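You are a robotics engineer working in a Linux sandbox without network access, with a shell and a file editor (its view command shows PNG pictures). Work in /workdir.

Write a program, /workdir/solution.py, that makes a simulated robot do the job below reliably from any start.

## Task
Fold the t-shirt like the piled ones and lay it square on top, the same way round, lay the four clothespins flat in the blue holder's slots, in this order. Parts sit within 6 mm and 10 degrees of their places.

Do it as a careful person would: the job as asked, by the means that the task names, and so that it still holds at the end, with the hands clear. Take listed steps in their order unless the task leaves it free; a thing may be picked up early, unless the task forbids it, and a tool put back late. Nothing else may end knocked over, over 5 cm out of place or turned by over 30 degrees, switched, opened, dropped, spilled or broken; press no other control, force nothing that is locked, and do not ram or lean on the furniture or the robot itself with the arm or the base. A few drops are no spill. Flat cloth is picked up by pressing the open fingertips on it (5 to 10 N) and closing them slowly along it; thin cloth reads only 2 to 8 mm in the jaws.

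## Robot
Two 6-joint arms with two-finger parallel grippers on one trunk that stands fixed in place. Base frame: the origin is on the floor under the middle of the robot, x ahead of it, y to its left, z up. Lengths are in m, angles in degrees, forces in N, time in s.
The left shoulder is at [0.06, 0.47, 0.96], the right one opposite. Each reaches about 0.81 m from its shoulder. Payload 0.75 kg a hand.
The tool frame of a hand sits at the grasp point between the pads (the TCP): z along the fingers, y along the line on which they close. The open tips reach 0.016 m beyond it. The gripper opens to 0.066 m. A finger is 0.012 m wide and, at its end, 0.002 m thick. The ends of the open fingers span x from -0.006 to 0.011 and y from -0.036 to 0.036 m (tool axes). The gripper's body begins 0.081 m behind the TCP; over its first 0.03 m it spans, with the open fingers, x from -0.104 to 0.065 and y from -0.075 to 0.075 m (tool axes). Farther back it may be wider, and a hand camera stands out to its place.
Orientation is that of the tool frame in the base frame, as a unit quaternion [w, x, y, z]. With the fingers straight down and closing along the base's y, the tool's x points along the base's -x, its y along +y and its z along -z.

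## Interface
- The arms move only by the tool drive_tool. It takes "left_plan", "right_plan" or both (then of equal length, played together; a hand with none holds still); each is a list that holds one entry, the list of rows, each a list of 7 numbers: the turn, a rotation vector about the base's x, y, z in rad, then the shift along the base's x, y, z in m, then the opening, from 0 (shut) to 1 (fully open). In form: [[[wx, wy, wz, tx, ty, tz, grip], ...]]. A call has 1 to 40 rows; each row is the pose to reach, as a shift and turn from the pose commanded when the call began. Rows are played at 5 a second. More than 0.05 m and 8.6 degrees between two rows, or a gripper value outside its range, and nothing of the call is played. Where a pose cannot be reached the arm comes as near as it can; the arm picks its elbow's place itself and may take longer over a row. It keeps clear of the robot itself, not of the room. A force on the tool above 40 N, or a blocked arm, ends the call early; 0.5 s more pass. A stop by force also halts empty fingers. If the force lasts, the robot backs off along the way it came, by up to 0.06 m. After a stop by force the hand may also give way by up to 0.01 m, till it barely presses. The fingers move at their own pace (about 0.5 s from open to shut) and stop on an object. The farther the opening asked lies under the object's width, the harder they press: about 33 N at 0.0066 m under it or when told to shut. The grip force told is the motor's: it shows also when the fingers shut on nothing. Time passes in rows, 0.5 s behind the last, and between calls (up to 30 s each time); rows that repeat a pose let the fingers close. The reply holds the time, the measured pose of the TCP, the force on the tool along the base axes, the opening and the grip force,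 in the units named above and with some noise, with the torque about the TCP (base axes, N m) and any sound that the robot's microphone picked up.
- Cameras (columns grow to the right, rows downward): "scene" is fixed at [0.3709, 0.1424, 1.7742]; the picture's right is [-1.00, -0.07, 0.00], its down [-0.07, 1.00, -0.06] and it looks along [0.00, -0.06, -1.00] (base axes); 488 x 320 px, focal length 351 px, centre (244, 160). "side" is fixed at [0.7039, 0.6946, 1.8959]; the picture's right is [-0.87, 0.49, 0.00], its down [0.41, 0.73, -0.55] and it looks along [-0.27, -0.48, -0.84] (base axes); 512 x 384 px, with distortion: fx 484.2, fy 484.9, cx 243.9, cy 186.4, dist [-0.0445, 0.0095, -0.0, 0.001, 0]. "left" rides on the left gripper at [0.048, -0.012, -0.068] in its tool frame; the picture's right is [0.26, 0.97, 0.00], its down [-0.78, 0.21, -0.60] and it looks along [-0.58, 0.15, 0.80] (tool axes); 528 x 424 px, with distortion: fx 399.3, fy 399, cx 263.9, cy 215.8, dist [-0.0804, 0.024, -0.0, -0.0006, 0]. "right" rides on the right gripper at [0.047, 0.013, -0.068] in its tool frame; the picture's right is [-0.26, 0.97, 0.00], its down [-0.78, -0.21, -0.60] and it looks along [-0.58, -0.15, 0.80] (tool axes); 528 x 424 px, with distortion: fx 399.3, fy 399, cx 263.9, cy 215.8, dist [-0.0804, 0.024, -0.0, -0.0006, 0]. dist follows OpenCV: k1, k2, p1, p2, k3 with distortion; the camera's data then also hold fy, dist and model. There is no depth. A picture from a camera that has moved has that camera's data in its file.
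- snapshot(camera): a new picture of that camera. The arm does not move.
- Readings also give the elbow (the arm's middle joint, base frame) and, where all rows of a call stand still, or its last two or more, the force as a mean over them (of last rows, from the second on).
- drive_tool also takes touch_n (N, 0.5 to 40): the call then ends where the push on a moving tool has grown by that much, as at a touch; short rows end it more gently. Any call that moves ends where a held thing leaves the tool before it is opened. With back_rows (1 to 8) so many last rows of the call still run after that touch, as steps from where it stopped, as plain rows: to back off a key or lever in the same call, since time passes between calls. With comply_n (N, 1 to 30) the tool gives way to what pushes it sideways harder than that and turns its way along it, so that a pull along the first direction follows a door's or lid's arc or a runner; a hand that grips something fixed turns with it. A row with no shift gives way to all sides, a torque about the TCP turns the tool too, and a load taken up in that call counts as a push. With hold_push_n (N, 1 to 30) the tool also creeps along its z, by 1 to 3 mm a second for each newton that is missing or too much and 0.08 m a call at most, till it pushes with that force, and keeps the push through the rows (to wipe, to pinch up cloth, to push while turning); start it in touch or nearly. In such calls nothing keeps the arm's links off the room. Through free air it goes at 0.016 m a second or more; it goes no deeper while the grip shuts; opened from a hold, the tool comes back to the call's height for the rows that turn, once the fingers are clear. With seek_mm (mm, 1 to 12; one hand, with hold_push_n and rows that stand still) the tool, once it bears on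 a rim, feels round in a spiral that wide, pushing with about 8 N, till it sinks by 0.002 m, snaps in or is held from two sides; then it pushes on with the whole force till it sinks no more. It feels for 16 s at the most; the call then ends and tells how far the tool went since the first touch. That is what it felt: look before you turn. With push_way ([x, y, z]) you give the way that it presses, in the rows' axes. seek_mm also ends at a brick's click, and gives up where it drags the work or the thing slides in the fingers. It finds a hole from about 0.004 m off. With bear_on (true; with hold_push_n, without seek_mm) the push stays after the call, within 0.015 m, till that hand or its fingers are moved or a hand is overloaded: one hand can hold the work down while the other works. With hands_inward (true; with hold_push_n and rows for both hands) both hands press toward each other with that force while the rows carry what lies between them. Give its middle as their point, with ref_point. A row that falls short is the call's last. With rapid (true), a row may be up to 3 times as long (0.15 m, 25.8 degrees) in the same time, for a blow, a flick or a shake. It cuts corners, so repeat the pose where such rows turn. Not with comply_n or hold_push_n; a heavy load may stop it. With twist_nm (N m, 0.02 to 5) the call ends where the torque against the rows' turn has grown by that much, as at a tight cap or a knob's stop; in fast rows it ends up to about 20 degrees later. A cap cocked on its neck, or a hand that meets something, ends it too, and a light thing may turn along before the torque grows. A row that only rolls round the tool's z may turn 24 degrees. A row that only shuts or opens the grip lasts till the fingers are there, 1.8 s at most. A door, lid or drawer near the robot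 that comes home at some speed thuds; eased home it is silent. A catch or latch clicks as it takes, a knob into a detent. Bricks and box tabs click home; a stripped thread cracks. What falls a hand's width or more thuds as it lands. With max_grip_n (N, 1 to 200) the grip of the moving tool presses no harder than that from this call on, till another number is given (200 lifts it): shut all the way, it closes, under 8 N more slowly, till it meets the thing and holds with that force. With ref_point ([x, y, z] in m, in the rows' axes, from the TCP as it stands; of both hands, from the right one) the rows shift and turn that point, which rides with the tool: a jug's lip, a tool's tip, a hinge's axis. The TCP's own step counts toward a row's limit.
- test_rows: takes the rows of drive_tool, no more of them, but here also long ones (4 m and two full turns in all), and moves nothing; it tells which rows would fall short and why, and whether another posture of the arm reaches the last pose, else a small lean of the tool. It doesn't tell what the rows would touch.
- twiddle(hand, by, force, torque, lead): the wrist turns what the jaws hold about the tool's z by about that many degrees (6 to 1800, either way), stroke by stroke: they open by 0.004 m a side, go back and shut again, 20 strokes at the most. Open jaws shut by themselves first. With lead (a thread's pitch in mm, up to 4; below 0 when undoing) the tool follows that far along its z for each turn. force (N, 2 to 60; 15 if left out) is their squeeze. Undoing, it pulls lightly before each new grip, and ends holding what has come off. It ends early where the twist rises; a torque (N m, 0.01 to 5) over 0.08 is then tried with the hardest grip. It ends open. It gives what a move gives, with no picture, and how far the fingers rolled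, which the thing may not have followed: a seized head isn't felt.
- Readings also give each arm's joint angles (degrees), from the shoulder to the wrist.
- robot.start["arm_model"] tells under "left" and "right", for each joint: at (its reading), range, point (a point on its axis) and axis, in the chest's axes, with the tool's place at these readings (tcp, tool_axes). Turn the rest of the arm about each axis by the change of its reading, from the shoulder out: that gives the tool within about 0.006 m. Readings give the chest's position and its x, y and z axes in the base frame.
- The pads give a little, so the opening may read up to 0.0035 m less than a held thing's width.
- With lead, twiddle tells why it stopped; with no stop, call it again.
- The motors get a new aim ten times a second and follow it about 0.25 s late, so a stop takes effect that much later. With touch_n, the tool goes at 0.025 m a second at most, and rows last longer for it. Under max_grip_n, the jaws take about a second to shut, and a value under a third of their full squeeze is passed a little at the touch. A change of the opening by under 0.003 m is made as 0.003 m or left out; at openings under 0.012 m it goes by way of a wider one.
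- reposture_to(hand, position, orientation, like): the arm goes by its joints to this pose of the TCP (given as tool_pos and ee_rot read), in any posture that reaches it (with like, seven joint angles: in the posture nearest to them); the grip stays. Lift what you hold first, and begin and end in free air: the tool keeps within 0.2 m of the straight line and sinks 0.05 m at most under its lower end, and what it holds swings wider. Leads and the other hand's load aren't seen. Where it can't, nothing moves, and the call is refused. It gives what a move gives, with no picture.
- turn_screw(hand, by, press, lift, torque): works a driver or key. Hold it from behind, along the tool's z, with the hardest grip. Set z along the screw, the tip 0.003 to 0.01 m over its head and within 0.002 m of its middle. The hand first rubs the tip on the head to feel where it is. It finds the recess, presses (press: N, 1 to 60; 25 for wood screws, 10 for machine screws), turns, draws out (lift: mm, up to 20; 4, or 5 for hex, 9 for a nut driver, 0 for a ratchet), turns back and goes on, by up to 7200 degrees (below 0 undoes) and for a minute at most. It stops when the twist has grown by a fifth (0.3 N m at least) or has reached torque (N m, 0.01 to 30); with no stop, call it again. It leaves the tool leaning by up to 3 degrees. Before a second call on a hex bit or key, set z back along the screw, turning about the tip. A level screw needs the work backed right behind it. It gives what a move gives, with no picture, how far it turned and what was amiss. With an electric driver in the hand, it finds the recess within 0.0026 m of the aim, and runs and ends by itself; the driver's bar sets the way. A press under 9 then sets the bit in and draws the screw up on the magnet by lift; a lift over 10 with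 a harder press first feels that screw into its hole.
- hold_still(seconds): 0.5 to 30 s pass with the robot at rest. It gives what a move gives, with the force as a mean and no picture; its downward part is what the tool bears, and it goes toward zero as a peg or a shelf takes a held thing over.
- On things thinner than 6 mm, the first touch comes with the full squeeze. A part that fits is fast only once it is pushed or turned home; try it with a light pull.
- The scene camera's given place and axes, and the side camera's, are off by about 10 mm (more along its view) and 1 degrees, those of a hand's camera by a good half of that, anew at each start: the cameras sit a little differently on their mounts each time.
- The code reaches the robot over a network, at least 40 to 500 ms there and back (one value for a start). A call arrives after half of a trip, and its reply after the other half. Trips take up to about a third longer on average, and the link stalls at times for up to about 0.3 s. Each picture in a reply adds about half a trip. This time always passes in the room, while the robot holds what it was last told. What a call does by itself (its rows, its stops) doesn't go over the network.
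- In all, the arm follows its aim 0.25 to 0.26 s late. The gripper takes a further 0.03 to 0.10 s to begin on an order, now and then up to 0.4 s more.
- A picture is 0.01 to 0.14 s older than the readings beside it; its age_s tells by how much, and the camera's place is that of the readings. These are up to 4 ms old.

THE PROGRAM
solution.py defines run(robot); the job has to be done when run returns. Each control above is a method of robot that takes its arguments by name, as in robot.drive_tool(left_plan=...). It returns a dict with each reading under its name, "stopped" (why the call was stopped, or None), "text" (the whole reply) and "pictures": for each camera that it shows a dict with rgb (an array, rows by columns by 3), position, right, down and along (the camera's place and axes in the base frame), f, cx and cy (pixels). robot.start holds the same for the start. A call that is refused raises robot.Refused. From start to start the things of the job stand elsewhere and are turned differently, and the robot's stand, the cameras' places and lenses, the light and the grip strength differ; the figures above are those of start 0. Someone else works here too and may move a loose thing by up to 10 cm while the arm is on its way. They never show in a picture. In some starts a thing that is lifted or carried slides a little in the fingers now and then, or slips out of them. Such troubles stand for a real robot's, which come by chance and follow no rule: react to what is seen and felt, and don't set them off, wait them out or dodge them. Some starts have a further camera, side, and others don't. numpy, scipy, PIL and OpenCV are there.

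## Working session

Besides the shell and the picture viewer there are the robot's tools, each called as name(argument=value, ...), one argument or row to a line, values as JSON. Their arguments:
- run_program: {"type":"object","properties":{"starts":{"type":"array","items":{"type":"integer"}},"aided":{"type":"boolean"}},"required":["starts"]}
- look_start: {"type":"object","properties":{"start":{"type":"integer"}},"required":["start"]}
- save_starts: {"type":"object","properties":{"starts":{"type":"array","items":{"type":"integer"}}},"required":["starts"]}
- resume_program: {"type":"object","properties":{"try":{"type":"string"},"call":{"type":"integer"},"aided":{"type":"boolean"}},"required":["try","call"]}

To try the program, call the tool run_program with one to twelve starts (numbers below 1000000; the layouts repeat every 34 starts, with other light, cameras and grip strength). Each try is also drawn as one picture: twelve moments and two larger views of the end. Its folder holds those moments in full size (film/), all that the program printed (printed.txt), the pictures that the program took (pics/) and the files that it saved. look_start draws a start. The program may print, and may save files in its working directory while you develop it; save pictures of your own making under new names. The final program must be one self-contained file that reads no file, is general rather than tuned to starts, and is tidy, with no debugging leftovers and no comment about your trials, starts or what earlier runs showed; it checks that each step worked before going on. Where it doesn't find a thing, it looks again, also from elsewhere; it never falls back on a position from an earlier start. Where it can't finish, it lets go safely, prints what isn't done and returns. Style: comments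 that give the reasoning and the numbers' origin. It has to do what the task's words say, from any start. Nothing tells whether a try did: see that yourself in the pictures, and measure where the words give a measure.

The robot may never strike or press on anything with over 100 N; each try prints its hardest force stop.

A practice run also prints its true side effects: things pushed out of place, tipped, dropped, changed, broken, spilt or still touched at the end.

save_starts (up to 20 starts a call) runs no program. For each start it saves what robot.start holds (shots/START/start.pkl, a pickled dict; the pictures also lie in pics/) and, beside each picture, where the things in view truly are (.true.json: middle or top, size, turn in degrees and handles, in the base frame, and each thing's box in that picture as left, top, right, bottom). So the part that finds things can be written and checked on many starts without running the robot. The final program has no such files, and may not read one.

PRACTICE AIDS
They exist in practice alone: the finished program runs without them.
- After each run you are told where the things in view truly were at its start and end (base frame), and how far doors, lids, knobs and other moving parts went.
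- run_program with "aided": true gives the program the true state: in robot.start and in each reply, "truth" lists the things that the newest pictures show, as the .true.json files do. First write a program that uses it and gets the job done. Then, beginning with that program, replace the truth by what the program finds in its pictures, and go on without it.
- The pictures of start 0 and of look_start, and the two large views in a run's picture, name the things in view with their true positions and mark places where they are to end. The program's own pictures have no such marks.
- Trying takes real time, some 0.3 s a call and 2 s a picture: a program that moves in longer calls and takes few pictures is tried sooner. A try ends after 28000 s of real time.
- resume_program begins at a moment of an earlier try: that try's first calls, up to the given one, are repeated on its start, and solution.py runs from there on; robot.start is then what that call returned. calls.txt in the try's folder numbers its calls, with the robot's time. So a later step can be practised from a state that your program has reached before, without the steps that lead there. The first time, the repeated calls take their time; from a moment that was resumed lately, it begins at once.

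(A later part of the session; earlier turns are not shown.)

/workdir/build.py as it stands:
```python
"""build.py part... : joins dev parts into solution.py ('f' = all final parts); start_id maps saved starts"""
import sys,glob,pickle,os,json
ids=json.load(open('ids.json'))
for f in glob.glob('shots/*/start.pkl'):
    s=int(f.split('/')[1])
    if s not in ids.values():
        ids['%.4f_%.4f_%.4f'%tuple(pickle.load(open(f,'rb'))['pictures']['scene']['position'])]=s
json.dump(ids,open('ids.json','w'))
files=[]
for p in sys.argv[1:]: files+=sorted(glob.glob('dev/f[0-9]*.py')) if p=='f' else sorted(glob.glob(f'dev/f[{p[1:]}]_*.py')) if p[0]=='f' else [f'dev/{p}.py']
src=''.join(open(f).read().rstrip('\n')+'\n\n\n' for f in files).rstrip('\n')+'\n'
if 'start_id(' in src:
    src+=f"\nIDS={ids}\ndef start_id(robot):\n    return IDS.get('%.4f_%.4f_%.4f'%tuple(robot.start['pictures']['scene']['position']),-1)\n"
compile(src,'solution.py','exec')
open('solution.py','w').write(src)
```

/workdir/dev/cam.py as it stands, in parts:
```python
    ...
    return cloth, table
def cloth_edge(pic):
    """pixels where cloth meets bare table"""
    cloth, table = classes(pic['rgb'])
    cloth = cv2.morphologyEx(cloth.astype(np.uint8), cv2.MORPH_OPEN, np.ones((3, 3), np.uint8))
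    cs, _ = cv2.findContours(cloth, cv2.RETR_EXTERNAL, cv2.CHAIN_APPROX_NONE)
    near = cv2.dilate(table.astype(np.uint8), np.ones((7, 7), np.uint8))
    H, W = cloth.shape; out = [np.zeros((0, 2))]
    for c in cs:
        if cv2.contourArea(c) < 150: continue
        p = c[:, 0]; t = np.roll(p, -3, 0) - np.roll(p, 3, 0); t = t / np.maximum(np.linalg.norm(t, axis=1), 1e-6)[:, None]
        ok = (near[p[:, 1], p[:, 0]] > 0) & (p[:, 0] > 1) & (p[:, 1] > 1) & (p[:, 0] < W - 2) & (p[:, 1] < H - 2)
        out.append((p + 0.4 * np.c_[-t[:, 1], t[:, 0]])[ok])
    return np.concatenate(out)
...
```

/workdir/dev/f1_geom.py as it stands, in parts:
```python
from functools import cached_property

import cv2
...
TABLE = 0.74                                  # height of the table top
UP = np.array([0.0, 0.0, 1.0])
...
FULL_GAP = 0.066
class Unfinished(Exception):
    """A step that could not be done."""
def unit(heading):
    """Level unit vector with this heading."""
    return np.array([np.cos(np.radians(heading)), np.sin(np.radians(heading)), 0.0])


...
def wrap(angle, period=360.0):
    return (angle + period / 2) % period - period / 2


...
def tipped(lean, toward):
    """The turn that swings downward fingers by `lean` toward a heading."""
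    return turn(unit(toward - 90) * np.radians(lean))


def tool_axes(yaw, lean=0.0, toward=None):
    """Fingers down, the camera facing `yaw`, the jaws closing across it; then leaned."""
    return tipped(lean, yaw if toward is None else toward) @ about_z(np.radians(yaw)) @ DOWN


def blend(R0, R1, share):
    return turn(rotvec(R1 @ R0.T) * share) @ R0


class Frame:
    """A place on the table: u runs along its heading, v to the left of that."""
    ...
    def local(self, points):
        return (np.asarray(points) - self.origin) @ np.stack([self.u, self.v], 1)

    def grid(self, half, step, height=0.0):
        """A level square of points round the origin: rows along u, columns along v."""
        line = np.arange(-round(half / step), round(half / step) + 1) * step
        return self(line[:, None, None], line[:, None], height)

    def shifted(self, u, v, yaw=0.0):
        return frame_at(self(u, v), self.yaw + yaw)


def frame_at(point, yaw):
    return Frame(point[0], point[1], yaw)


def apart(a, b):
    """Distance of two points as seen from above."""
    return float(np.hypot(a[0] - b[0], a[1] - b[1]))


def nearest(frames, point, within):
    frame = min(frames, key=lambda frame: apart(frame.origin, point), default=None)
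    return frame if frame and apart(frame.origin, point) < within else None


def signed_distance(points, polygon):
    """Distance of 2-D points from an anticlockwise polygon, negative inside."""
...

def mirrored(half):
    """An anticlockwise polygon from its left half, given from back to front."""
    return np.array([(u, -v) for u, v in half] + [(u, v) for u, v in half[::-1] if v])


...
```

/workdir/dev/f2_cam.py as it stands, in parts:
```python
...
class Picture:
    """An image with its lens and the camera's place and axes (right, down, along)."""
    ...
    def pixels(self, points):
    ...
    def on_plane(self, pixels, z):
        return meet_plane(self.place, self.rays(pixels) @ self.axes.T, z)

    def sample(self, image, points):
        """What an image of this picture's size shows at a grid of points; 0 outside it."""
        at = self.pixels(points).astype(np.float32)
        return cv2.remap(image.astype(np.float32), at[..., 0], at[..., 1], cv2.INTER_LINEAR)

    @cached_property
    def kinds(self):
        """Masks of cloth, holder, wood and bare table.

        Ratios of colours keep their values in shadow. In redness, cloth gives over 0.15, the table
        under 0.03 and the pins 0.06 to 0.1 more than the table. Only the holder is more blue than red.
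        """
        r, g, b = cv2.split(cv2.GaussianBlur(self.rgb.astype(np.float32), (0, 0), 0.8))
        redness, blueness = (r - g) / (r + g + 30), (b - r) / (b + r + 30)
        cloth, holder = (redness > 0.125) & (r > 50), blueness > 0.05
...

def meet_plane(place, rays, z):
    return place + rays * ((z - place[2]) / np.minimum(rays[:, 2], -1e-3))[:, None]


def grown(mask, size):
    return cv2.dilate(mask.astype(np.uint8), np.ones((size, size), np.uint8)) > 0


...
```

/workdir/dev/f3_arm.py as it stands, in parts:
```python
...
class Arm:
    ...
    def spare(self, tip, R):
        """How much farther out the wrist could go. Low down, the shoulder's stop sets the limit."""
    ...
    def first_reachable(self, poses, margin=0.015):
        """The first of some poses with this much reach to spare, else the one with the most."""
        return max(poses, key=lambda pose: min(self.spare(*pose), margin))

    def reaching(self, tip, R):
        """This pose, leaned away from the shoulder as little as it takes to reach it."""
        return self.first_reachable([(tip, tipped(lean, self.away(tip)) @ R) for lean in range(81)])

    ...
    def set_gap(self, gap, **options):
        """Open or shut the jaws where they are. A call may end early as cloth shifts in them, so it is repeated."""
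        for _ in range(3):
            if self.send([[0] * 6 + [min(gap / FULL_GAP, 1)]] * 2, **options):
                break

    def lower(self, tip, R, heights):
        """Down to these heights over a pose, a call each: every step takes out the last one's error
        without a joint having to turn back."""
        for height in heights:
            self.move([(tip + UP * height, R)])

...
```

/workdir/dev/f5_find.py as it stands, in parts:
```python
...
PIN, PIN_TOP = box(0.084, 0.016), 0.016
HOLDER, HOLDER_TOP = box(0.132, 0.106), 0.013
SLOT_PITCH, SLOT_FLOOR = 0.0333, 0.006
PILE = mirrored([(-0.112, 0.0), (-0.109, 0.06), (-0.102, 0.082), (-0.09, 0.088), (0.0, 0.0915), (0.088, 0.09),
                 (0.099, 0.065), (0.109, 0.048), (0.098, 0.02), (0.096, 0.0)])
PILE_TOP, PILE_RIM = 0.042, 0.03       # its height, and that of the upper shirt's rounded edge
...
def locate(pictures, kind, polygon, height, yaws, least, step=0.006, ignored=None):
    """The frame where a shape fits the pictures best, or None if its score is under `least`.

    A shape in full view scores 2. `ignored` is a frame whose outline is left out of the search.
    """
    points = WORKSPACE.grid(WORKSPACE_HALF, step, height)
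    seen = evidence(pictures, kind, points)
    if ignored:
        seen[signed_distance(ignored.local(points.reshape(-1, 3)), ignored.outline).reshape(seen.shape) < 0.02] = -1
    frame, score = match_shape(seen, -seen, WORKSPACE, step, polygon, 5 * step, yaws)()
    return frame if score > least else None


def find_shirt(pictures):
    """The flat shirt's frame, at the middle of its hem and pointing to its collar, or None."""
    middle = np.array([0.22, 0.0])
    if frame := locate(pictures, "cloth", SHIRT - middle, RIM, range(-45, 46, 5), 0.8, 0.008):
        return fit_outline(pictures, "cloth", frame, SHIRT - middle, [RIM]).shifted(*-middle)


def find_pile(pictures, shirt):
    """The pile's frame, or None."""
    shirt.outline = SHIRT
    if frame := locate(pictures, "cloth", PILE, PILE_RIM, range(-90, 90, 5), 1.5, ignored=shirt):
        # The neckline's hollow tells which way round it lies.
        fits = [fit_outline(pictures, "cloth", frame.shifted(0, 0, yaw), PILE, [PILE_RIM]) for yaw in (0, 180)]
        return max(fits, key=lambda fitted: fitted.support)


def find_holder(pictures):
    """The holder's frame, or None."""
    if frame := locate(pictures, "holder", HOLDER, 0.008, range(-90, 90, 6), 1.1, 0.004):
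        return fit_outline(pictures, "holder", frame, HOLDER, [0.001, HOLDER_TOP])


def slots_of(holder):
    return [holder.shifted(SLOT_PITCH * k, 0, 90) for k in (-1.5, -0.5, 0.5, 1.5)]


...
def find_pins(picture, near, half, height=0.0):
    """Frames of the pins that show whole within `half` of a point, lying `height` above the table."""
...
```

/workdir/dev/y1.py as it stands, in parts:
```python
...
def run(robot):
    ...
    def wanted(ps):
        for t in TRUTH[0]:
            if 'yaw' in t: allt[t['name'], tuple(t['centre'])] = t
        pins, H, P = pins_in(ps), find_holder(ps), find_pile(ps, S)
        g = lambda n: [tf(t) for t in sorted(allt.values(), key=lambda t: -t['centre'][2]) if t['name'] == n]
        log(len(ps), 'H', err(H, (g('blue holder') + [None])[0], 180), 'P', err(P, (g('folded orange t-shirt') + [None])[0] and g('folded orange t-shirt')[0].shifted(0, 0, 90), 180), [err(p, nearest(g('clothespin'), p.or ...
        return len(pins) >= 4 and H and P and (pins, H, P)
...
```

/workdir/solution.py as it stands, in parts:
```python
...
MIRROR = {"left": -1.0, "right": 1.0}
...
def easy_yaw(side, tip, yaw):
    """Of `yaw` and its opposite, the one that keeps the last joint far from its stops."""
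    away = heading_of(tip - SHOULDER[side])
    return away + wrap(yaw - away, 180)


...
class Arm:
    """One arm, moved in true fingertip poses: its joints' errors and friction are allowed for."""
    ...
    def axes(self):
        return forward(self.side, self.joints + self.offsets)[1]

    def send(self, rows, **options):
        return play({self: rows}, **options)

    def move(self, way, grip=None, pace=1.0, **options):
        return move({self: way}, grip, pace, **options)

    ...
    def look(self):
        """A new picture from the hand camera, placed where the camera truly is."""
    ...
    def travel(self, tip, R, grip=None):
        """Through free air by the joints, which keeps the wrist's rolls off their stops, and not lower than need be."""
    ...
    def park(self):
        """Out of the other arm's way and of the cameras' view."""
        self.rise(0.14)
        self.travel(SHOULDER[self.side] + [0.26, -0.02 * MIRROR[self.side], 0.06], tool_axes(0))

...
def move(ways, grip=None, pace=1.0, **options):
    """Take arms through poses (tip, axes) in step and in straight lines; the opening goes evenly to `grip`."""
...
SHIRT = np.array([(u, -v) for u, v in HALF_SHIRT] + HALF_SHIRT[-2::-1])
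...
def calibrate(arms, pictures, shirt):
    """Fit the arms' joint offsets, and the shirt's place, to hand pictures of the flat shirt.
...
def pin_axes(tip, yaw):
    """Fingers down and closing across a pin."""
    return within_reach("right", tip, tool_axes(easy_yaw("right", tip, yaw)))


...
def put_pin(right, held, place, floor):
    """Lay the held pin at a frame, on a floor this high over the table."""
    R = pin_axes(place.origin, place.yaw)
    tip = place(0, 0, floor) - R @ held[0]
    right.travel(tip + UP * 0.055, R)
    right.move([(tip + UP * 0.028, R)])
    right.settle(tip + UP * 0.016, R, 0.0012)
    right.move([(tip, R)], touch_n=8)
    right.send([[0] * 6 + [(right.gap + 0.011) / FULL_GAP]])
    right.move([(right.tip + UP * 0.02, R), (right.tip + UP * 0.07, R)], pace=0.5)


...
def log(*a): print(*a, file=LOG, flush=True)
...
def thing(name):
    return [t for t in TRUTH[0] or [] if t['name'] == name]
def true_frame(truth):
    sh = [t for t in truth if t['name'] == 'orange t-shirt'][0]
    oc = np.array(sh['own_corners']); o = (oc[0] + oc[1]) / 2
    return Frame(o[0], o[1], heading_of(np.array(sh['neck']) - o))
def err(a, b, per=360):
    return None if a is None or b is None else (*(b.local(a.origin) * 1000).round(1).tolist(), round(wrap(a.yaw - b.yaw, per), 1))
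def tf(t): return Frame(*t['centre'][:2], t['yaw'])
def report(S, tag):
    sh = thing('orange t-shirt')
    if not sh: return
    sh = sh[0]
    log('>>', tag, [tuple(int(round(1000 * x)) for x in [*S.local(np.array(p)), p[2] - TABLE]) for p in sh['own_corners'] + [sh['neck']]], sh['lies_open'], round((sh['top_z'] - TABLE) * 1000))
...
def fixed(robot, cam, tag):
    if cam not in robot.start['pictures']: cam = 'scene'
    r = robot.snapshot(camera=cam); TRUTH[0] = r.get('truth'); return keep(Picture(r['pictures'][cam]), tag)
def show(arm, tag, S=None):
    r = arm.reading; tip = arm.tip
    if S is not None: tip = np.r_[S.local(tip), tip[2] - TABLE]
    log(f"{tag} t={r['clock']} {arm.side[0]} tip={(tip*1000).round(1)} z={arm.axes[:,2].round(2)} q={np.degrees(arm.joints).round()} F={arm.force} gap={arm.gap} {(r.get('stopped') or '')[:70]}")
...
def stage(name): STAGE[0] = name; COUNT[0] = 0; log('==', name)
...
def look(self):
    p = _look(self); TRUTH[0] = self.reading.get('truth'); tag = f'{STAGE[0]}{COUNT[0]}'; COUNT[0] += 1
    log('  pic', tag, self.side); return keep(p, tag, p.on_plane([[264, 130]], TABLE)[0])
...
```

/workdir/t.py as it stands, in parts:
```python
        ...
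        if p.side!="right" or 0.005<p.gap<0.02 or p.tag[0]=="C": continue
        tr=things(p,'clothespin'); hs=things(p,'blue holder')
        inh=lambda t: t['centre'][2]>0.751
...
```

```bash
cd /workdir && git init -q 2>/dev/null; python3 - <<'EOF'
s=open('dev/f2_cam.py').read()
s=s.replace('''    @cached_property
    def kinds(self):''','''    def without(self, frame, polygon, height):
        """This picture, with an upright prism in it counted as hidden."""
        corners = self.pixels(np.array([frame(u, v, h) for u, v in polygon for h in (0, height)]))
        mask = cv2.fillConvexPoly(np.zeros(self.hidden.shape, np.uint8), cv2.convexHull(corners.astype(np.int32)), 1)
        self.hidden = self.hidden | grown(mask, 9)
        return self

    @cached_property
    def kinds(self):''')
s=s.replace('''def meet_plane(''','''    def cloth_edge(self, near, inward, height):
        """The point on a line through `near` where bare table gives way to cloth, or None if that does not show."""
        line, u = frame_at(near, inward), np.arange(-0.035, 0.035, 0.0005)
        points = line(u[:, None, None], np.linspace(-0.006, 0.006, 7)[:, None], height)
        cloth, table = (self.sample(self.kinds[kind], points).mean(1) > 0.5 for kind in ("cloth", "table"))
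        first = cloth.argmax()
        if cloth[first] and table[max(first - 24, 0):first].any():     # up to 12 mm of deep shadow may lie between
            return line(u[first], 0)


def meet_plane(''').replace("found)\n\n\n    def cloth_edge","found)\n\n    def cloth_edge")
open('dev/f2_cam.py','w').write(s)
EOF
cat > dev/f6_survey.py <<'EOF'
# ---------------------------------------------------------------- the survey

# Views of the flat shirt as (u, v, distance, yaw, lean). They differ widely in the wrist's three
# angles, which is what tells the joints' offsets apart.
SHIRT_VIEWS = {
    "left": [(0.2, 0, 0.42, -15, -10), (0.25, 0.1, 0.3, -60, 0), (0.1, -0.05, 0.3, -90, -20),
             (0.3, -0.17, 0.25, -20, 20), (0.28, 0.1, 0.3, 60, 0), (0.02, 0.12, 0.2, 80, -10)],
    "right": [(0.2, -0.1, 0.45, 45, 10), (0.3, -0.2, 0.3, 40, 25), (0.2, -0.1, 0.45, 80, 10),
              (0.05, -0.12, 0.3, 130, 0), (0.02, -0.16, 0.2, 50, 0)]}

# Views that between them cover the table on the shirt's right, as (u, v, yaw).
TABLE_VIEWS = [(0.02, -0.3, 10), (0.3, -0.45, 20), (0.02, -0.48, 0), (0.2, -0.28, 40), (0.25, -0.55, -10),
               (0.05, -0.4, 90), (0.15, -0.55, 90), (0.2, -0.4, -40), (0.1, -0.12, 60), (-0.08, -0.36, 45)]


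def survey_shirt(robot, left, right):
    """Find the flat shirt and calibrate both arms on it. Returns its frame."""
    right.park()
    left.park()
    pictures = [Picture(robot.snapshot(camera="scene")["pictures"]["scene"])]
    for spot in ([0.45, 0.3], [0.5, 0.0], [0.65, 0.45], None):
        if shirt := find_shirt(pictures):
            break
        if spot is None:
            raise Unfinished("no flat shirt found")
        pictures.append(left.view(np.array([*spot, TABLE]), 0.45, -30, 0))
    pictures = []
    for arm in (right, left):
        pictures += [arm.view(shirt(u, v), *how) for u, v, *how in SHIRT_VIEWS[arm.side]]
        arm.park()
    shirt, misses = calibrate([left, right], pictures, shirt)
    if np.median(misses) > 0.008:      # a good fit leaves about 0.002 rad
        raise Unfinished("the shirt's outline does not fit the pictures")
    return shirt


def scan(right, shirt):
    """Look at the table from one place after another. Yields all pictures so far after each."""
    pictures = []
    for u, v, yaw in TABLE_VIEWS:
        right.rise(0.14)
        pictures.append(right.view(shirt(u, v), 0.4, yaw, -8))
        yield pictures


def pins_in(pictures):
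    """All pins that the pictures show, each as the newest picture has it."""
    pins = []
    for picture in pictures[::-1]:
        if not hasattr(picture, "pins"):
            picture.pins = find_pins(picture, picture.on_plane([[264, 170]], TABLE)[0], 0.32)
        pins += [pin for pin in picture.pins if not nearest(pins, pin.origin, 0.018)]
    return pins


def measure_pile(right, pile):
    """The pile's frame from two views of it. The edges that face away from the camera show best."""
    pictures = [right.view(pile(-0.04, 0, PILE_TOP), 0.36, pile.yaw + yaw, -20) for yaw in (0, 75)]
    fits = [fit_outline(pictures, "cloth", pile.shifted(0, 0, yaw), PILE, [PILE_RIM]) for yaw in (0, 180)]
    return max(fits, key=lambda fitted: fitted.support)        # the neckline's hollow tells which way round it lies


def survey_table(right, shirt):
    """The frames of the pile, the holder and the pins."""
    pile = holder = None
    for pictures in scan(right, shirt):
        pile, holder = pile or find_pile(pictures, shirt), find_holder(pictures)
        if pile and holder and len(pins_in(pictures)) >= 4:
            break
    if not pile or not holder:
        raise Unfinished("the pile or the holder was not found")
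    return measure_pile(right, pile), holder, pins_in(pictures)
EOF
python3 - <<'EOF'
s=open('/workdir/dev/f5_find.py').read()
a=s.index('def find_pile'); b=s.index('def find_holder')
s=s[:a]+'''def find_pile(pictures, shirt):
    """The pile's rough frame, which may be the wrong way round, or None."""
    return locate(pictures, "cloth", PILE, PILE_RIM, range(-90, 90, 5), 1.45, ignored=shirt)


'''+s[b:]
s=s.replace("ignored.outline)","SHIRT)").replace("`ignored` is a frame whose outline is left out of the search.","`ignored` is the frame of a flat shirt that is left out of the search.")
open('/workdir/dev/f5_find.py','w').write(s)
EOF
cat > dev/f7_cloth.py <<'EOF'
# ---------------------------------------------------------------- handling cloth

# A kind of pinch: how wide the jaws come down, how far they tilt so that the outer finger is on the
# table when the inner one is on the cloth, how thick that is, and how far the hand moves in as they
# shut, so that the inner finger does not drag the top layer out.
Pinch = namedtuple("Pinch", "gap tilt thickness sweep")
CUFF_PINCH = Pinch(0.028, 6, 0.003, 0.001)
HEM_PINCH = Pinch(0.032, 8, 0.008, 0.005)
BUNDLE_PINCH = Pinch(0.042, 16, 0.022, 0.014)
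OUTSIDE = 0.008                        # the outer finger comes down this far off the cloth
PRESS = {"hold_push_n": 6, "push_way": [0, 0, -1]}
TRIES = 4


def holds_cloth(arm):
    return 0.001 < arm.gap < 0.016


def pinch_pose(arm, edge, inward, yaw, kind, lean):
    """The jaws across an edge. For reach they lean along it, which keeps both fingertips down."""
    spot = edge + unit(inward) * (kind.gap / 2 - OUTSIDE)
    along = arm.easy_yaw(spot, yaw)
    return arm.first_reachable([(spot, tipped(more, along) @ tool_axes(yaw, kind.tilt, inward))
                                for more in range(lean, 41)])


def hover(arm, edge, inward, yaw, kind, lean=0):
    """Come to a place from which the camera sees the edge just ahead of the fingertips."""
    spot, R = pinch_pose(arm, edge, inward, yaw, kind, lean)
    arm.rise(0.07)
    arm.travel(spot - R[:, 2] * 0.1 + UP * 0.02, R, kind.gap / FULL_GAP)
    arm.move([(spot - R[:, 2] * 0.07, R)])


def pinch(arm, edge, inward, yaw, kind, lean=0):
    """From the hover, pinch up the cloth's edge near a point. True if it is held."""
    seen = arm.look().cloth_edge(edge, inward, max(kind.thickness / 2, RIM))
    spot, R = pinch_pose(arm, edge if seen is None else seen, inward, yaw, kind, lean)
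    arm.lower(spot, R, [kind.thickness + 0.03, kind.thickness + 0.012, kind.thickness / 3 + 0.006])
    shutting = [[0, 0, 0, *unit(inward) * kind.sweep * share, arm.grip * (1 - share)]
                for share in (0, 0, 0, 0.2, 0.4, 0.6, 0.8, 1, 1)]
    if not arm.send(shutting, **PRESS) or arm.gap > 0.01:
        arm.set_gap(0)
    return holds_cloth(arm)


def carry(arms, stations, pace=0.7):
    """Take held cloth through stations, each a list of the arms' poses. False if it slipped out."""
    for _ in range(3):
        if move(dict(zip(arms, zip(*stations))), pace=pace):
            break
        if not all(map(holds_cloth, arms)):
            return False
        # The call was stopped with the cloth still in hand: go on from the nearest station.
        at = np.argmin([np.linalg.norm(poses[0][0] - arms[0].tip) for poses in stations])
        stations = stations[min(at + 1, len(stations) - 1):]
    return all(map(holds_cloth, arms))


def let_go(ways, gap):
    """Open the jaws with the lower finger staying put, then draw each hand out along its way and up."""
    move({arm: [(arm.tip + UP * abs(arm.axes[2, 1]) * (gap - arm.gap) / 2, arm.axes)] for arm in ways}, gap / FULL_GAP)
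    for arm in ways:
        if arm.gap < gap - 0.005:
            arm.set_gap(gap)
    move({arm: [arm.reaching(arm.tip + way * out + UP * up, arm.axes) for out, up in ((1, 0.009), (1.5, 0.07))]
          for arm, way in ways.items()}, pace=0.5)


def flip_over(arm, end, R_end):
    """Take the held edge over in a low arc to lie upside down at `end`. A high arc would drag the lower layer."""
    start, R = arm.tip, arm.axes
    height = apart(start, end) / 4
    return carry([arm], [[arm.reaching(start + (end - start) * (1 - np.cos(a)) / 2 + UP * height * np.sin(a),
                                       blend(R, R_end, a / np.pi))] for a in np.linspace(0, np.pi, 13)[1:]], 1.0)


def slide(arm, stations, thickness):
    """Press the open fingertips on the cloth at the first frame and take it through the others.

    The fingers grip the cloth better than the table does, so a light push is enough.
    """
    lean = next((lean for lean in range(41)
                 if all(arm.spare(at.origin, tool_axes(at.yaw, lean)) > 0.02 for at in stations)), 40)
    first, R = stations[0], tool_axes(stations[0].yaw, lean)
    arm.rise(0.1)
    arm.travel(first(0, 0, 0.1), R, 1.0)
    arm.lower(first.origin, R, [thickness + 0.03, thickness])
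    arm.send([[0] * 6 + [1]] * 6, **{**PRESS, "hold_push_n": 4})
    offset, way = arm.tip - first.origin, []
    for a, b in zip(stations, stations[1:]):
        steps = int(max(apart(a.origin, b.origin) / 0.024, abs(b.yaw - a.yaw) / 6)) + 1
        way += [(a.origin + (b.origin - a.origin) * share + offset, tool_axes(a.yaw + (b.yaw - a.yaw) * share, lean))
                for share in np.linspace(0, 1, steps + 1)[1:]]
    arm.move(way, **{**PRESS, "hold_push_n": 4})
    arm.rise(0.08)


# ---------------------------------------------------------------- folding the shirt

CREASE = 0.093                         # the side creases lie half the pile's width from the middle line
NAPE = np.array([0.434, 0.0])
CUFF, CUFF_YAW = np.array([0.296, 0.2325]), 32     # the middle of the left cuff's edge, and that edge's heading
HALF_FOLDED = np.array([*SHIRT[SHIRT[:, 1] < CREASE], (0.424, CREASE), (0.0, CREASE)])
STRIP = mirrored([(0.0, 0.088), (0.424, 0.096), (0.438, 0.067), (0.449, 0.054), (0.436, 0.026), (0.434, 0.0)])
HEM_LIFT, HEM_ADVANCE = 0.24, 0.215
GRIP_U = 0.066                         # the finished shirt is held this far ahead of its middle, at the shoulders
PULL = -52                             # a pull at the right grip that runs this way passes through the shirt's middle


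class Folding:
    """The shirt lies face down with its collar far; the piled ones lie face up with their collars far.

    So its sides and then its hem are folded onto its back, the bundle is turned round on the table, and
    two hands flip it end over end onto the pile. Only the left arm reaches the flat shirt and only the
    right one the pile's far end, so the cloth is slid to where the next step can reach it.
    """

    def __init__(self, left, right, shirt, pile):
        self.left, self.right, self.shirt, self.pile = left, right, shirt, pile
        self.hands = [left, right]
        # The table ends 0.04 m before the hem, and the trunk keeps the hands beyond x = 0.26.
        self.near = max(0.31, min(shirt(0, v)[0] for v in (-0.166, 0.166)))
        self.strip_place = Frame(self.near, max(0.155, max(pile(u, v)[1] for u, v in PILE) + CREASE + 0.02), 0)

    def view(self, spot, distance, yaw, lean=-15):
        self.left.rise(0.1)
        return self.left.view(spot, distance, yaw, lean).without(self.pile, PILE, PILE_TOP)

    def measure(self, frame, polygon, height, spots, **how):
        """Fit an outline near a frame to views of some spots in it."""
        pictures = [self.view(frame(*spot), 0.38, frame.yaw % 180 - 180 * (frame.yaw % 180 > 90) - 10) for spot in spots]
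        middle = (polygon.min(0) + polygon.max(0)) / 2
        fitted = fit_outline(pictures, "cloth", frame.shifted(*middle), polygon - middle, [height], gate=0.08, **how)
        return fitted, pictures

    def fold_side(self, shirt, side):
        """Fold a sleeve (side 1: the left one, -1: the right) onto the back; the shirt's side follows it."""
        left, cuff = self.left, CUFF * [1, side]
        for _ in range(TRIES):
            picture = self.view(shirt(*cuff), 0.22, shirt.yaw + side * CUFF_YAW, 0)
            seen = fit_outline([picture], "cloth", shirt.shifted(*cuff), SHIRT - cuff, [RIM], gate=0.04, reach=0.085)
            grip = seen.origin, seen.yaw + side * (CUFF_YAW - 90), seen.yaw + side * CUFF_YAW, CUFF_PINCH
            hover(left, *grip)
            if pinch(left, *grip):
                break
            left.set_gap(CUFF_PINCH.gap)
        else:
            raise Unfinished("a cuff could not be pinched")
        # The cuff's mirror image in the crease, but 0.04 m nearer the collar: that pulls the hem's corner over too.
        end = shirt(cuff[0] + V["du"], side * (2 * CREASE - CUFF[1] + 0.02), 0.022 - 0.004 * side)
        self.lay_over(end, shirt.yaw + side * (90 - CUFF_YAW), side)
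        self.tuck_side(shirt, side)

    def lay_over(self, end, pointing, side):
        """Flip the held edge over and let it go, the fingers pointing along the cloth that trails from them."""
        flip_over(self.left, end, tool_axes(pointing - side * 90, 45, pointing))
        let_go({self.left: unit(pointing) * -0.025}, 0.015)

    def tuck_side(self, shirt, side):
        """Fold in whatever still lies outside a side's crease."""
        for _ in range(TRIES):
            picture = self.view(shirt(0.07, side * 0.09), 0.36, shirt.yaw)
            rim = shirt.local(picture.on_plane(picture.rim("cloth"), TABLE + 0.006)) * [1, side]
            rim = rim[(abs(rim[:, 0] - 0.2) < 0.23) & (rim[:, 1] > CREASE + 0.025) & (rim[:, 1] < 0.28)]
            if len(rim) < 20:
                return
            u, v = rim[rim[:, 1].argmax()]
            u = max(u, 0.025)
            grip = shirt(u, side * v), shirt.yaw - side * 90, shirt.yaw, CUFF_PINCH
            hover(self.left, *grip)
            if pinch(self.left, *grip):
                self.lay_over(shirt(u, side * (2 * CREASE - v + 0.015), 0.02), shirt.yaw + side * 90, side)
            else:
                self.left.set_gap(CUFF_PINCH.gap)

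    def bring_in_right_cuff(self, shirt):
        """Slide the half-folded shirt left till its right cuff is in reach and clear of the pile."""
        def awkward(frame):
            cuff = frame(CUFF[0], -CUFF[1])
            return self.left.distance(cuff) > 0.665 or signed_distance(self.pile.local([cuff]), PILE)[0] < 0.07

        shift = next((shift for shift in np.arange(0, 0.16, 0.01) if not awkward(shirt.shifted(0, shift))), 0.16)
        if shift > 0.015:
            slide(self.left, [shirt.shifted(0.22, 0.06 + v, -90) for v in (0, shift)], 0.012)
            shirt = shirt.shifted(0, shift)
        fitted, _ = self.measure(shirt, HALF_FOLDED, RIM, [(0.07, -0.07), (0.28, -0.1)])
        return fitted.shifted(*-(HALF_FOLDED.min(0) + HALF_FOLDED.max(0)) / 2)

    def strip_ends(self, strip):
        """Frames at the hem and at the nape of the folded strip, which may be bent."""
        whole, pictures = self.measure(strip, STRIP, 0.007, [(0.05, 0), (0.3, 0)])
        strip = whole.shifted(-STRIP[:, 0].max() / 2, 0)
        return [fit_outline(pictures, "cloth", strip.shifted(*end), STRIP - end, [0.007], gate=0.04, reach=0.17,
                            stretch=(0, stretch)) for end, stretch in ((np.zeros(2), 0.15), (NAPE, 0.05))]

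    def bring_in_strip(self, strip):
        """Slide the strip to where both hands reach its hem."""
        slide(self.left, [at.shifted(0.2, 0, -90) for at in (strip, self.strip_place)], 0.012)
        return self.strip_place

    def take_hold(self, grips):
        """Pinch with both hands. `grips` gives each arm's arguments for a pinch."""
        for arm, grip in grips.items():
            hover(arm, *grip)
        for arm, grip in grips.items():
            for _ in range(TRIES):
                if pinch(arm, *grip):
                    break
                arm.set_gap(grip[3].gap)
                hover(arm, *grip)
            else:
                raise Unfinished("the shirt could not be pinched with both hands")

    def fold_hem(self, strip):
        """Fold the hem up to the collar. Returns about where the bundle then lies."""
        hem, nape = self.strip_ends(strip)
        half = hem.outline[0, 1] * -1 - 0.026
        self.take_hold({arm: (hem(0, side * half), hem.yaw, hem.yaw - side * 90, HEM_PINCH, 35)
                        for arm, side in zip(self.hands, (1, -1))})
        held = frame_at((self.left.tip + self.right.tip) / 2, hem.yaw)
        half = apart(self.left.tip, self.right.tip) / 2 + V["pull"]
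        # Lifting the hem draws the collar in by as much, which brings it within the right arm's reach.
        top = nape.shifted(-NAPE[0], 0)
        while top.origin[0] > max(0.29, self.near - 0.07) and self.right.distance(top(HEM_ADVANCE, -half)) > 0.72:
            top = top.shifted(-0.005, 0)
        self.carry_hem(held, top, half)
        let_go({arm: top.u * V["sweep"] for arm in self.hands}, 0.025)
        self.right.park()
        return top.shifted(HEM_ADVANCE - 0.08, 0)

    def carry_hem(self, held, top, half):
        def poses(frame, u, height):
            return [arm.reaching(frame(u, side * half, height), tool_axes(frame.yaw - side * 90, 35))
                    for arm, side in zip(self.hands, (1, -1))]

        shares = np.linspace(0, 1, 13)[1:]
        rise = [poses(between(held, top, share), 0, 0.012 + (HEM_LIFT - 0.012) * share) for share in shares]
        ramp = [poses(top, HEM_ADVANCE * share, 0.03 + (HEM_LIFT - 0.03) * (1 - share ** V["power"])) for share in shares]
        ok = carry(self.hands, rise)
        mark(self, "top", top)
        if not ok or not carry(self.hands, ramp):
            raise Unfinished("the hem slipped out of the fingers")
        mark(self, "down", top)

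    def measure_bundle(self, bundle):
        spots = [(-0.04 * np.sign(np.cos(np.radians(bundle.yaw))), 0)]
        return self.measure(bundle, PILE, 0.012, spots, stretch=(0.1, 0.1))

    def turn_round(self, bundle):
        """Turn the bundle on the table till its open end faces the robot."""
        bundle, _ = self.measure_bundle(bundle)
        x, y = self.near + 0.12, self.strip_place.origin[1]
        goal = Frame(x, y, 180 + 10)
        slide(self.left, [bundle.shifted(0, 0, -135), Frame(x + 0.02, y + 0.06, bundle.yaw - 125),
                          Frame(x + 0.02, y + 0.06, goal.yaw - 145), goal.shifted(0, 0, -135)], 0.02)
        return goal

    def corner_pose(self, arm, frame, u, half, height, roll, lean):
        """A hand on a side of the bundle, rolled to follow a flip of `roll` degrees away from the robot."""
        side = -MIRROR[arm.side]
        return arm.reaching(frame(u, side * half, height),
                            tool_axes(frame.yaw + 180 + side * roll, lean, frame.yaw - side * 65))

    def landing(self, half):
        """Where two hands can lay the shirt down: as near the pile as the left arm reaches."""
        pull = unit(self.pile.yaw + V["PULL"])
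        back = next(back for back in np.arange(0, 0.6, 0.005)
                    if self.left.distance(self.pile(GRIP_U, half) - pull * back) < 0.75)
        return frame_at(self.pile.origin - pull * back, self.pile.yaw), back

    def lay_on_pile(self, bundle):
        """Take the bundle by its shoulders, hang it, and lay it face up on the pile."""
        bundle, pictures = self.measure_bundle(bundle)
        length = np.ptp(bundle.outline[:, 0])
        nape = fit_outline(pictures, "cloth", bundle.shifted(bundle.outline[:, 0].max() - 0.015, 0), STRIP - NAPE,
                           [0.006], reach=0.12, stretch=(0, 0.05))
        shoulders = nape.shifted(-0.033, 0, 180)
        self.take_hold({arm: (shoulders(0, side * 0.096), shoulders.yaw - side * 90, shoulders.yaw + 180, BUNDLE_PINCH)
                        for arm, side in zip(self.hands, (1, -1))})
        held = frame_at((self.left.tip + self.right.tip) / 2, shoulders.yaw)
        half = apart(self.left.tip, self.right.tip) / 2 + 0.003
        self.carry_bundle(held, half, length - 0.048)

    def carry_bundle(self, held, half, drop):
        def poses(*how):
            return [self.corner_pose(arm, *how) for arm in self.hands]

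        (landing, back), shares = self.landing(half), np.linspace(0, 1, 13)[1:]
        hung, touch = held.shifted(0.06, 0), landing.shifted(GRIP_U - drop - 0.03, 0)
        floor = PILE_TOP if back < 0.05 else 0.0
        stations = [poses(held, 0.06 * share, half, 0.025 + 0.235 * share, 90 * share ** 0.7, 18 + 17 * share)
                    for share in shares]
        stations += [poses(between(hung, touch, share), 0, half, 0.26, 90, 35) for share in shares[2::3]]
        ok = carry(self.hands, stations)
        mark(self, "hung", self.pile)
        stations = [poses(touch, (drop + 0.03) * share, half, 0.075 + (floor + drop - 0.075) * (1 - share ** 1.4),
                          90 + 90 * share ** 1.5, 35 + 10 * share) for share in [0, *shares]]
        if not ok or not carry(self.hands, stations):
            raise Unfinished("the shirt slipped out of the fingers")
        mark(self, "laid", self.pile)
        let_go({self.left: landing.v * 0.03 - landing.u * 0.01}, 0.035)
        self.left.park()
        mark(self, "free", self.pile)
        goal = self.pile.shifted(V["over"][0], V["over"][1])
        carry([self.right], [[self.corner_pose(self.right, between(landing, goal, share), GRIP_U, half,
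                                               0.075 - 0.008 * share, 180, 45)] for share in shares], 0.5)
        mark(self, "drawn", self.pile)
        let_go({self.right: self.pile.v * -0.03 - self.pile.u * 0.01}, 0.035)

    def work_areas(self):
        """Convex polygons that the cloth will sweep."""
        place, landing = self.strip_place, self.landing(0.08)[0]
        strip = [place(u, v) for u in (-0.06, 0.46) for v in (-0.125, 0.2)]
        way = [frame(u, v) for frame in (landing, self.pile) for u in (-0.15, 0.11) for v in (-0.1, 0.1)]
        return [hull(strip), hull(way)]
EOF
python3 - <<'EOF'
s=open('/workdir/dev/f1_geom.py').read()
s=s.replace("from functools import cached_property\n","from collections import namedtuple\nfrom functools import cached_property\n")
s=s.replace('''def apart(a, b):''','''def between(a, b, share):
    return frame_at(a.origin + (b.origin - a.origin) * share, a.yaw + wrap(b.yaw - a.yaw) * share)


def apart(a, b):''')
s=s.replace('''def mirrored(half):''','''def hull(points):
    """The anticlockwise convex polygon round points, as seen from above."""
    return cv2.convexHull(np.array(points, np.float32)[:, :2].copy())[:, 0].astype(float)


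def mirrored(half):''')
open('/workdir/dev/f1_geom.py','w').write(s)
EOF
cat > dev/f8_pins.py <<'EOF'
# ---------------------------------------------------------------- pins

PIN_GRIP = 0.006                       # fingertips over a pin's underside: they hold its upper two thirds
PIN_OPENING = 0.034                    # 9 mm to spare on either side of a pin


class Pins:
    """The right arm's work on the clothespins."""

    def __init__(self, right, shirt, holder, loose):
        self.right, self.shirt, self.holder = right, shirt, holder
        self.loose = loose             # where pins outside the holder were last seen

    def pose(self, point, yaw):
        """Fingers down and closing across a pin."""
        return self.right.reaching(point, tool_axes(self.right.easy_yaw(point, yaw)))

    def holds(self):
        return 0.007 < self.right.gap < 0.024

    def pick(self, pin, height=0.0):
        """Lift the pin at or near a frame. Returns its middle in the tool frame, or None."""
        right = self.right
        self.loose = [other for other in self.loose if other is not pin]
        for distance in (0.2, 0.17, 0.17):
            right.rise(0.07)
            picture = right.view(pin(0, 0, height), distance, right.easy_yaw(pin.origin, pin.yaw), -5)
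            seen = nearest(find_pins(picture, pin.origin, 0.09, height), pin.origin, 0.03)
            if not seen:
                return None
            shift, pin = apart(seen.origin, pin.origin), seen
            if shift < 0.012:
                break
        tip, R = self.pose(pin(0, 0, height + PIN_GRIP), pin.yaw)
        right.move([(tip + UP * 0.05, R)], PIN_OPENING / FULL_GAP)
        right.lower(tip, R, [0.028, 0.014, 0.005, 0.0])
        right.set_gap(0, max_grip_n=15)
        middle = right.axes.T @ (pin(0, 0, height) - right.tip) * [1, 0, 1]    # the jaws centre it between them
        right.rise(height + 0.045)
        if self.holds():
            return middle
        right.set_gap(PIN_OPENING)

    def put(self, middle, place, floor):
        """Lay the held pin at a frame, on a floor this high over the table."""
        right, R = self.right, self.pose(place.origin, place.yaw)[1]
        tip = place(0, 0, floor) - R @ middle
        right.travel(tip + UP * 0.04, R)
        right.lower(tip, R, [0.025, 0.015, 0.008, 0.002])
        for _ in range(3):
            right.set_gap(0.027)
            if right.gap > 0.024:
                break
        right.move([(right.tip + UP * height, R) for height in (0.02, 0.07)], pace=0.5)

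    def search(self, count):
        """Look over the table till this many loose pins are known."""
        for pictures in scan(self.right, self.shirt):
            self.holder = find_holder(pictures) or self.holder
            self.loose = [pin for pin in pins_in(pictures) if self.off_holder(pin) > 0]
            if len(self.loose) >= count:
                return

    def off_holder(self, pin):
        return signed_distance(self.holder.local([pin.origin]), HOLDER)[0]

    def clear_away(self, areas, pile):
        """Move the pins that lie in some areas to free table near the holder."""
        def clearance(pin, polygons):
            ends = np.array([pin(u, 0)[:2] for u in (-0.045, 0, 0.045)])
            return min(signed_distance(ends, polygon).min() for polygon in polygons)

        def outline(frame, polygon):
            return hull([frame(u, v) for u, v in polygon])

        # Whatever lies between things that stand on the table is table too.
        table = hull([frame(u, v) for frame, polygon in [(self.shirt, SHIRT), (self.holder, HOLDER), (pile, PILE)]
                      + [(pin, PIN) for pin in self.loose] for u, v in polygon])
        for _ in range(8):
            pin = min(self.loose, key=lambda pin: clearance(pin, areas), default=None)
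            if not pin or clearance(pin, areas) > 0.0:
                return
            taken = [outline(self.holder, HOLDER), outline(pile, PILE), outline(self.shirt, SHIRT)]
            taken += [outline(other, PIN) for other in self.loose if other is not pin]
            spots = [frame_at(point, yaw) for point in self.holder.grid(0.24, 0.015).reshape(-1, 3) for yaw in (0, 90)
                     if point[0] > 0.26 and signed_distance(point[None, :2], table)[0] < -0.01]
            spots = [spot for spot in spots if clearance(spot, taken) > 0.03]
            spot = max(spots, key=lambda spot: min(clearance(spot, areas), 0.05) - apart(spot.origin, pin.origin) / 20,
                       default=pin)
            if clearance(spot, areas) < clearance(pin, areas) + 0.01:
                return
            middle = self.pick(pin)
            if middle is not None:
                self.put(middle, spot, 0.0)
                self.loose += find_pins(self.right.view(spot.origin, 0.2, spot.yaw, -5), spot.origin, 0.06)[:1]
            if len(self.loose) < 4:
                self.search(4)

    def check_holder(self):
        """Look at the holder. Returns its slots without a pin seated, and the pins that lie on it unseated."""
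        right = self.right
        for _ in range(3):
            right.rise(0.07)
            yaw = right.easy_yaw(self.holder.origin, self.holder.yaw + 90)
            picture = right.view(self.holder.origin - unit(yaw) * 0.012, 0.27, yaw)
            seen = find_holder([picture])
            if not seen:
                self.search(4)
                continue
            shift, self.holder = apart(seen.origin, self.holder.origin), seen
            if shift < 0.015:
                break
        pins, free = find_pins(picture, self.holder.origin, 0.11, SLOT_FLOOR), []
        for slot in slots_of(self.holder):
            pin = nearest(pins, slot.origin, 0.0065)
            if pin and abs(wrap(pin.yaw - slot.yaw, 180)) < 6:
                pins.remove(pin)
            else:
                free.append(slot)
        return free, [pin for pin in pins if self.off_holder(pin) < 0.005]

    def fill_holder(self):
        for _ in range(14):
            free, astray = self.check_holder()
            mark(self, "holder", self.holder)
            if not free:
                return
            if not astray and not self.loose:
                self.search(len(free))
            if astray:
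                pin = astray[0]
                middle = self.pick(pin, SLOT_FLOOR + 0.003)
            elif self.loose:
                pin = min(self.loose, key=self.off_holder)
                middle = self.pick(pin)
            else:
                continue
            if middle is not None:
                self.put(middle, nearest(free, pin.origin, 1.0) if astray else free[0], SLOT_FLOOR)
        raise Unfinished("not all clothespins lie in the holder's slots")
EOF
cat > dev/y3.py <<'EOF'
V = dict(du=0.042, pull=0.002, sweep=0.015, power=1.4, PULL=-52, over=(0.0, -0.008))
VARIANTS = {2: dict(power=1.8), 7: dict(pull=0.006), 9: dict(du=0.046), 4: dict(PULL=-60), 8: dict(PULL=-45, power=1.1), 30: dict(du=0.038, pull=0.005), 24: dict(sweep=0.025), 18: dict(power=2.2)}
MAP = []
def mark(job, tag, F):
    robot = job.right.robot
    if tag == 'holder':
        HT = thing('blue holder')
        if HT: HT = tf(HT[0]); log('holder', err(F, HT, 180), [(err(tf(t), HT.shifted(0, 0, 90), 180), t['centre'][2]) for t in thing('clothespin') if apart(t['centre'], HT.origin) < 0.08])
        return
    fixed(robot, 'side', tag); report(F, tag)
    if not thing('orange t-shirt'): fixed(robot, 'scene', tag + 's'); report(F, tag)
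    show(job.left, tag, F); show(job.right, tag, F)
_pinch = pinch
def pinch(arm, edge, inward, *a):
    ok = _pinch(arm, edge, inward, *a); show(arm, f'pinch {ok}', frame_at(edge, inward)); return ok
_edge = Picture.cloth_edge
def cloth_edge(self, near, inward, h):
    e = _edge(self, near, inward, h); log('  edge', None if e is None else round(1000 * frame_at(near, inward).local(e)[0], 1)); return e
Picture.cloth_edge = cloth_edge
_fit = fit_outline
def fit_outline(ps, kind, frame, polygon, *a, **k):
    f = _fit(ps, kind, frame, polygon, *a, **k); log('  fit', kind, err(f, frame), (np.ptp(f.outline, axis=0) * 1000).round(), round(f.support, 2), f.origin[:2].round(3), round(f.yaw, 1)); return f
_pick = Pins.pick
def pick(self, pin, *a):
    m = _pick(self, pin, *a); log('pick', pin.origin[:2].round(3), m if m is None else (m * 1000).round(1), self.right.gap); return m
Pins.pick = pick
def true_pile():
    t = thing('folded orange t-shirt'); return tf(max(t, key=lambda t: t['centre'][2])).shifted(0, 0, 90) if t else None
@guarded
def run(robot):
    V.update(VARIANTS.get(start_id(robot), {})); log(V)
    rd = dict(robot.start); L, R = Arm(robot, 'left', rd), Arm(robot, 'right', rd); T = true_frame(robot.start['truth'])
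    stage('C'); S = survey_shirt(robot, L, R); log('shirt', err(S, T), np.degrees(L.offsets).round(1), np.degrees(R.offsets).round(1))
    stage('S'); P, H, pins = survey_table(R, S); log('pile', err(P, true_pile(), 180), P.yaw, len(pins))
    F, K = Folding(L, R, S, P), Pins(R, S, H, pins)
    stage('K'); K.clear_away(F.work_areas(), P); R.park(); R.send([[0] * 6 + [1]], max_grip_n=200)
    try:
        stage('L'); F.fold_side(S, 1); report(S, 'left')
        stage('D'); S1 = F.bring_in_right_cuff(S); report(S1, 'drag')
        stage('R'); F.fold_side(S1, -1); report(S1, 'right')
        stage('H'); G = F.bring_in_strip(S1); B = F.fold_hem(G)
        stage('T'); B = F.turn_round(B)
        stage('Y'); F.lay_on_pile(B)
        stage('E'); R.rise(0.14)
        for yaw in (0, 75): R.view(P(-0.04, 0, PILE_TOP), 0.36, P.yaw + yaw, -20)
        report(P, 'end'); log('pile', err(true_pile(), P, 180))
    except Unfinished as e:
        log('UNFINISHED', e); print(e)
        for a in (L, R): a.set_gap(0.04); a.park()
    stage('P'); K.fill_holder(); R.park()
EOF
python3 build.py f dbg y3 && wc -l solution.py
```

```text
1366 solution.py
```

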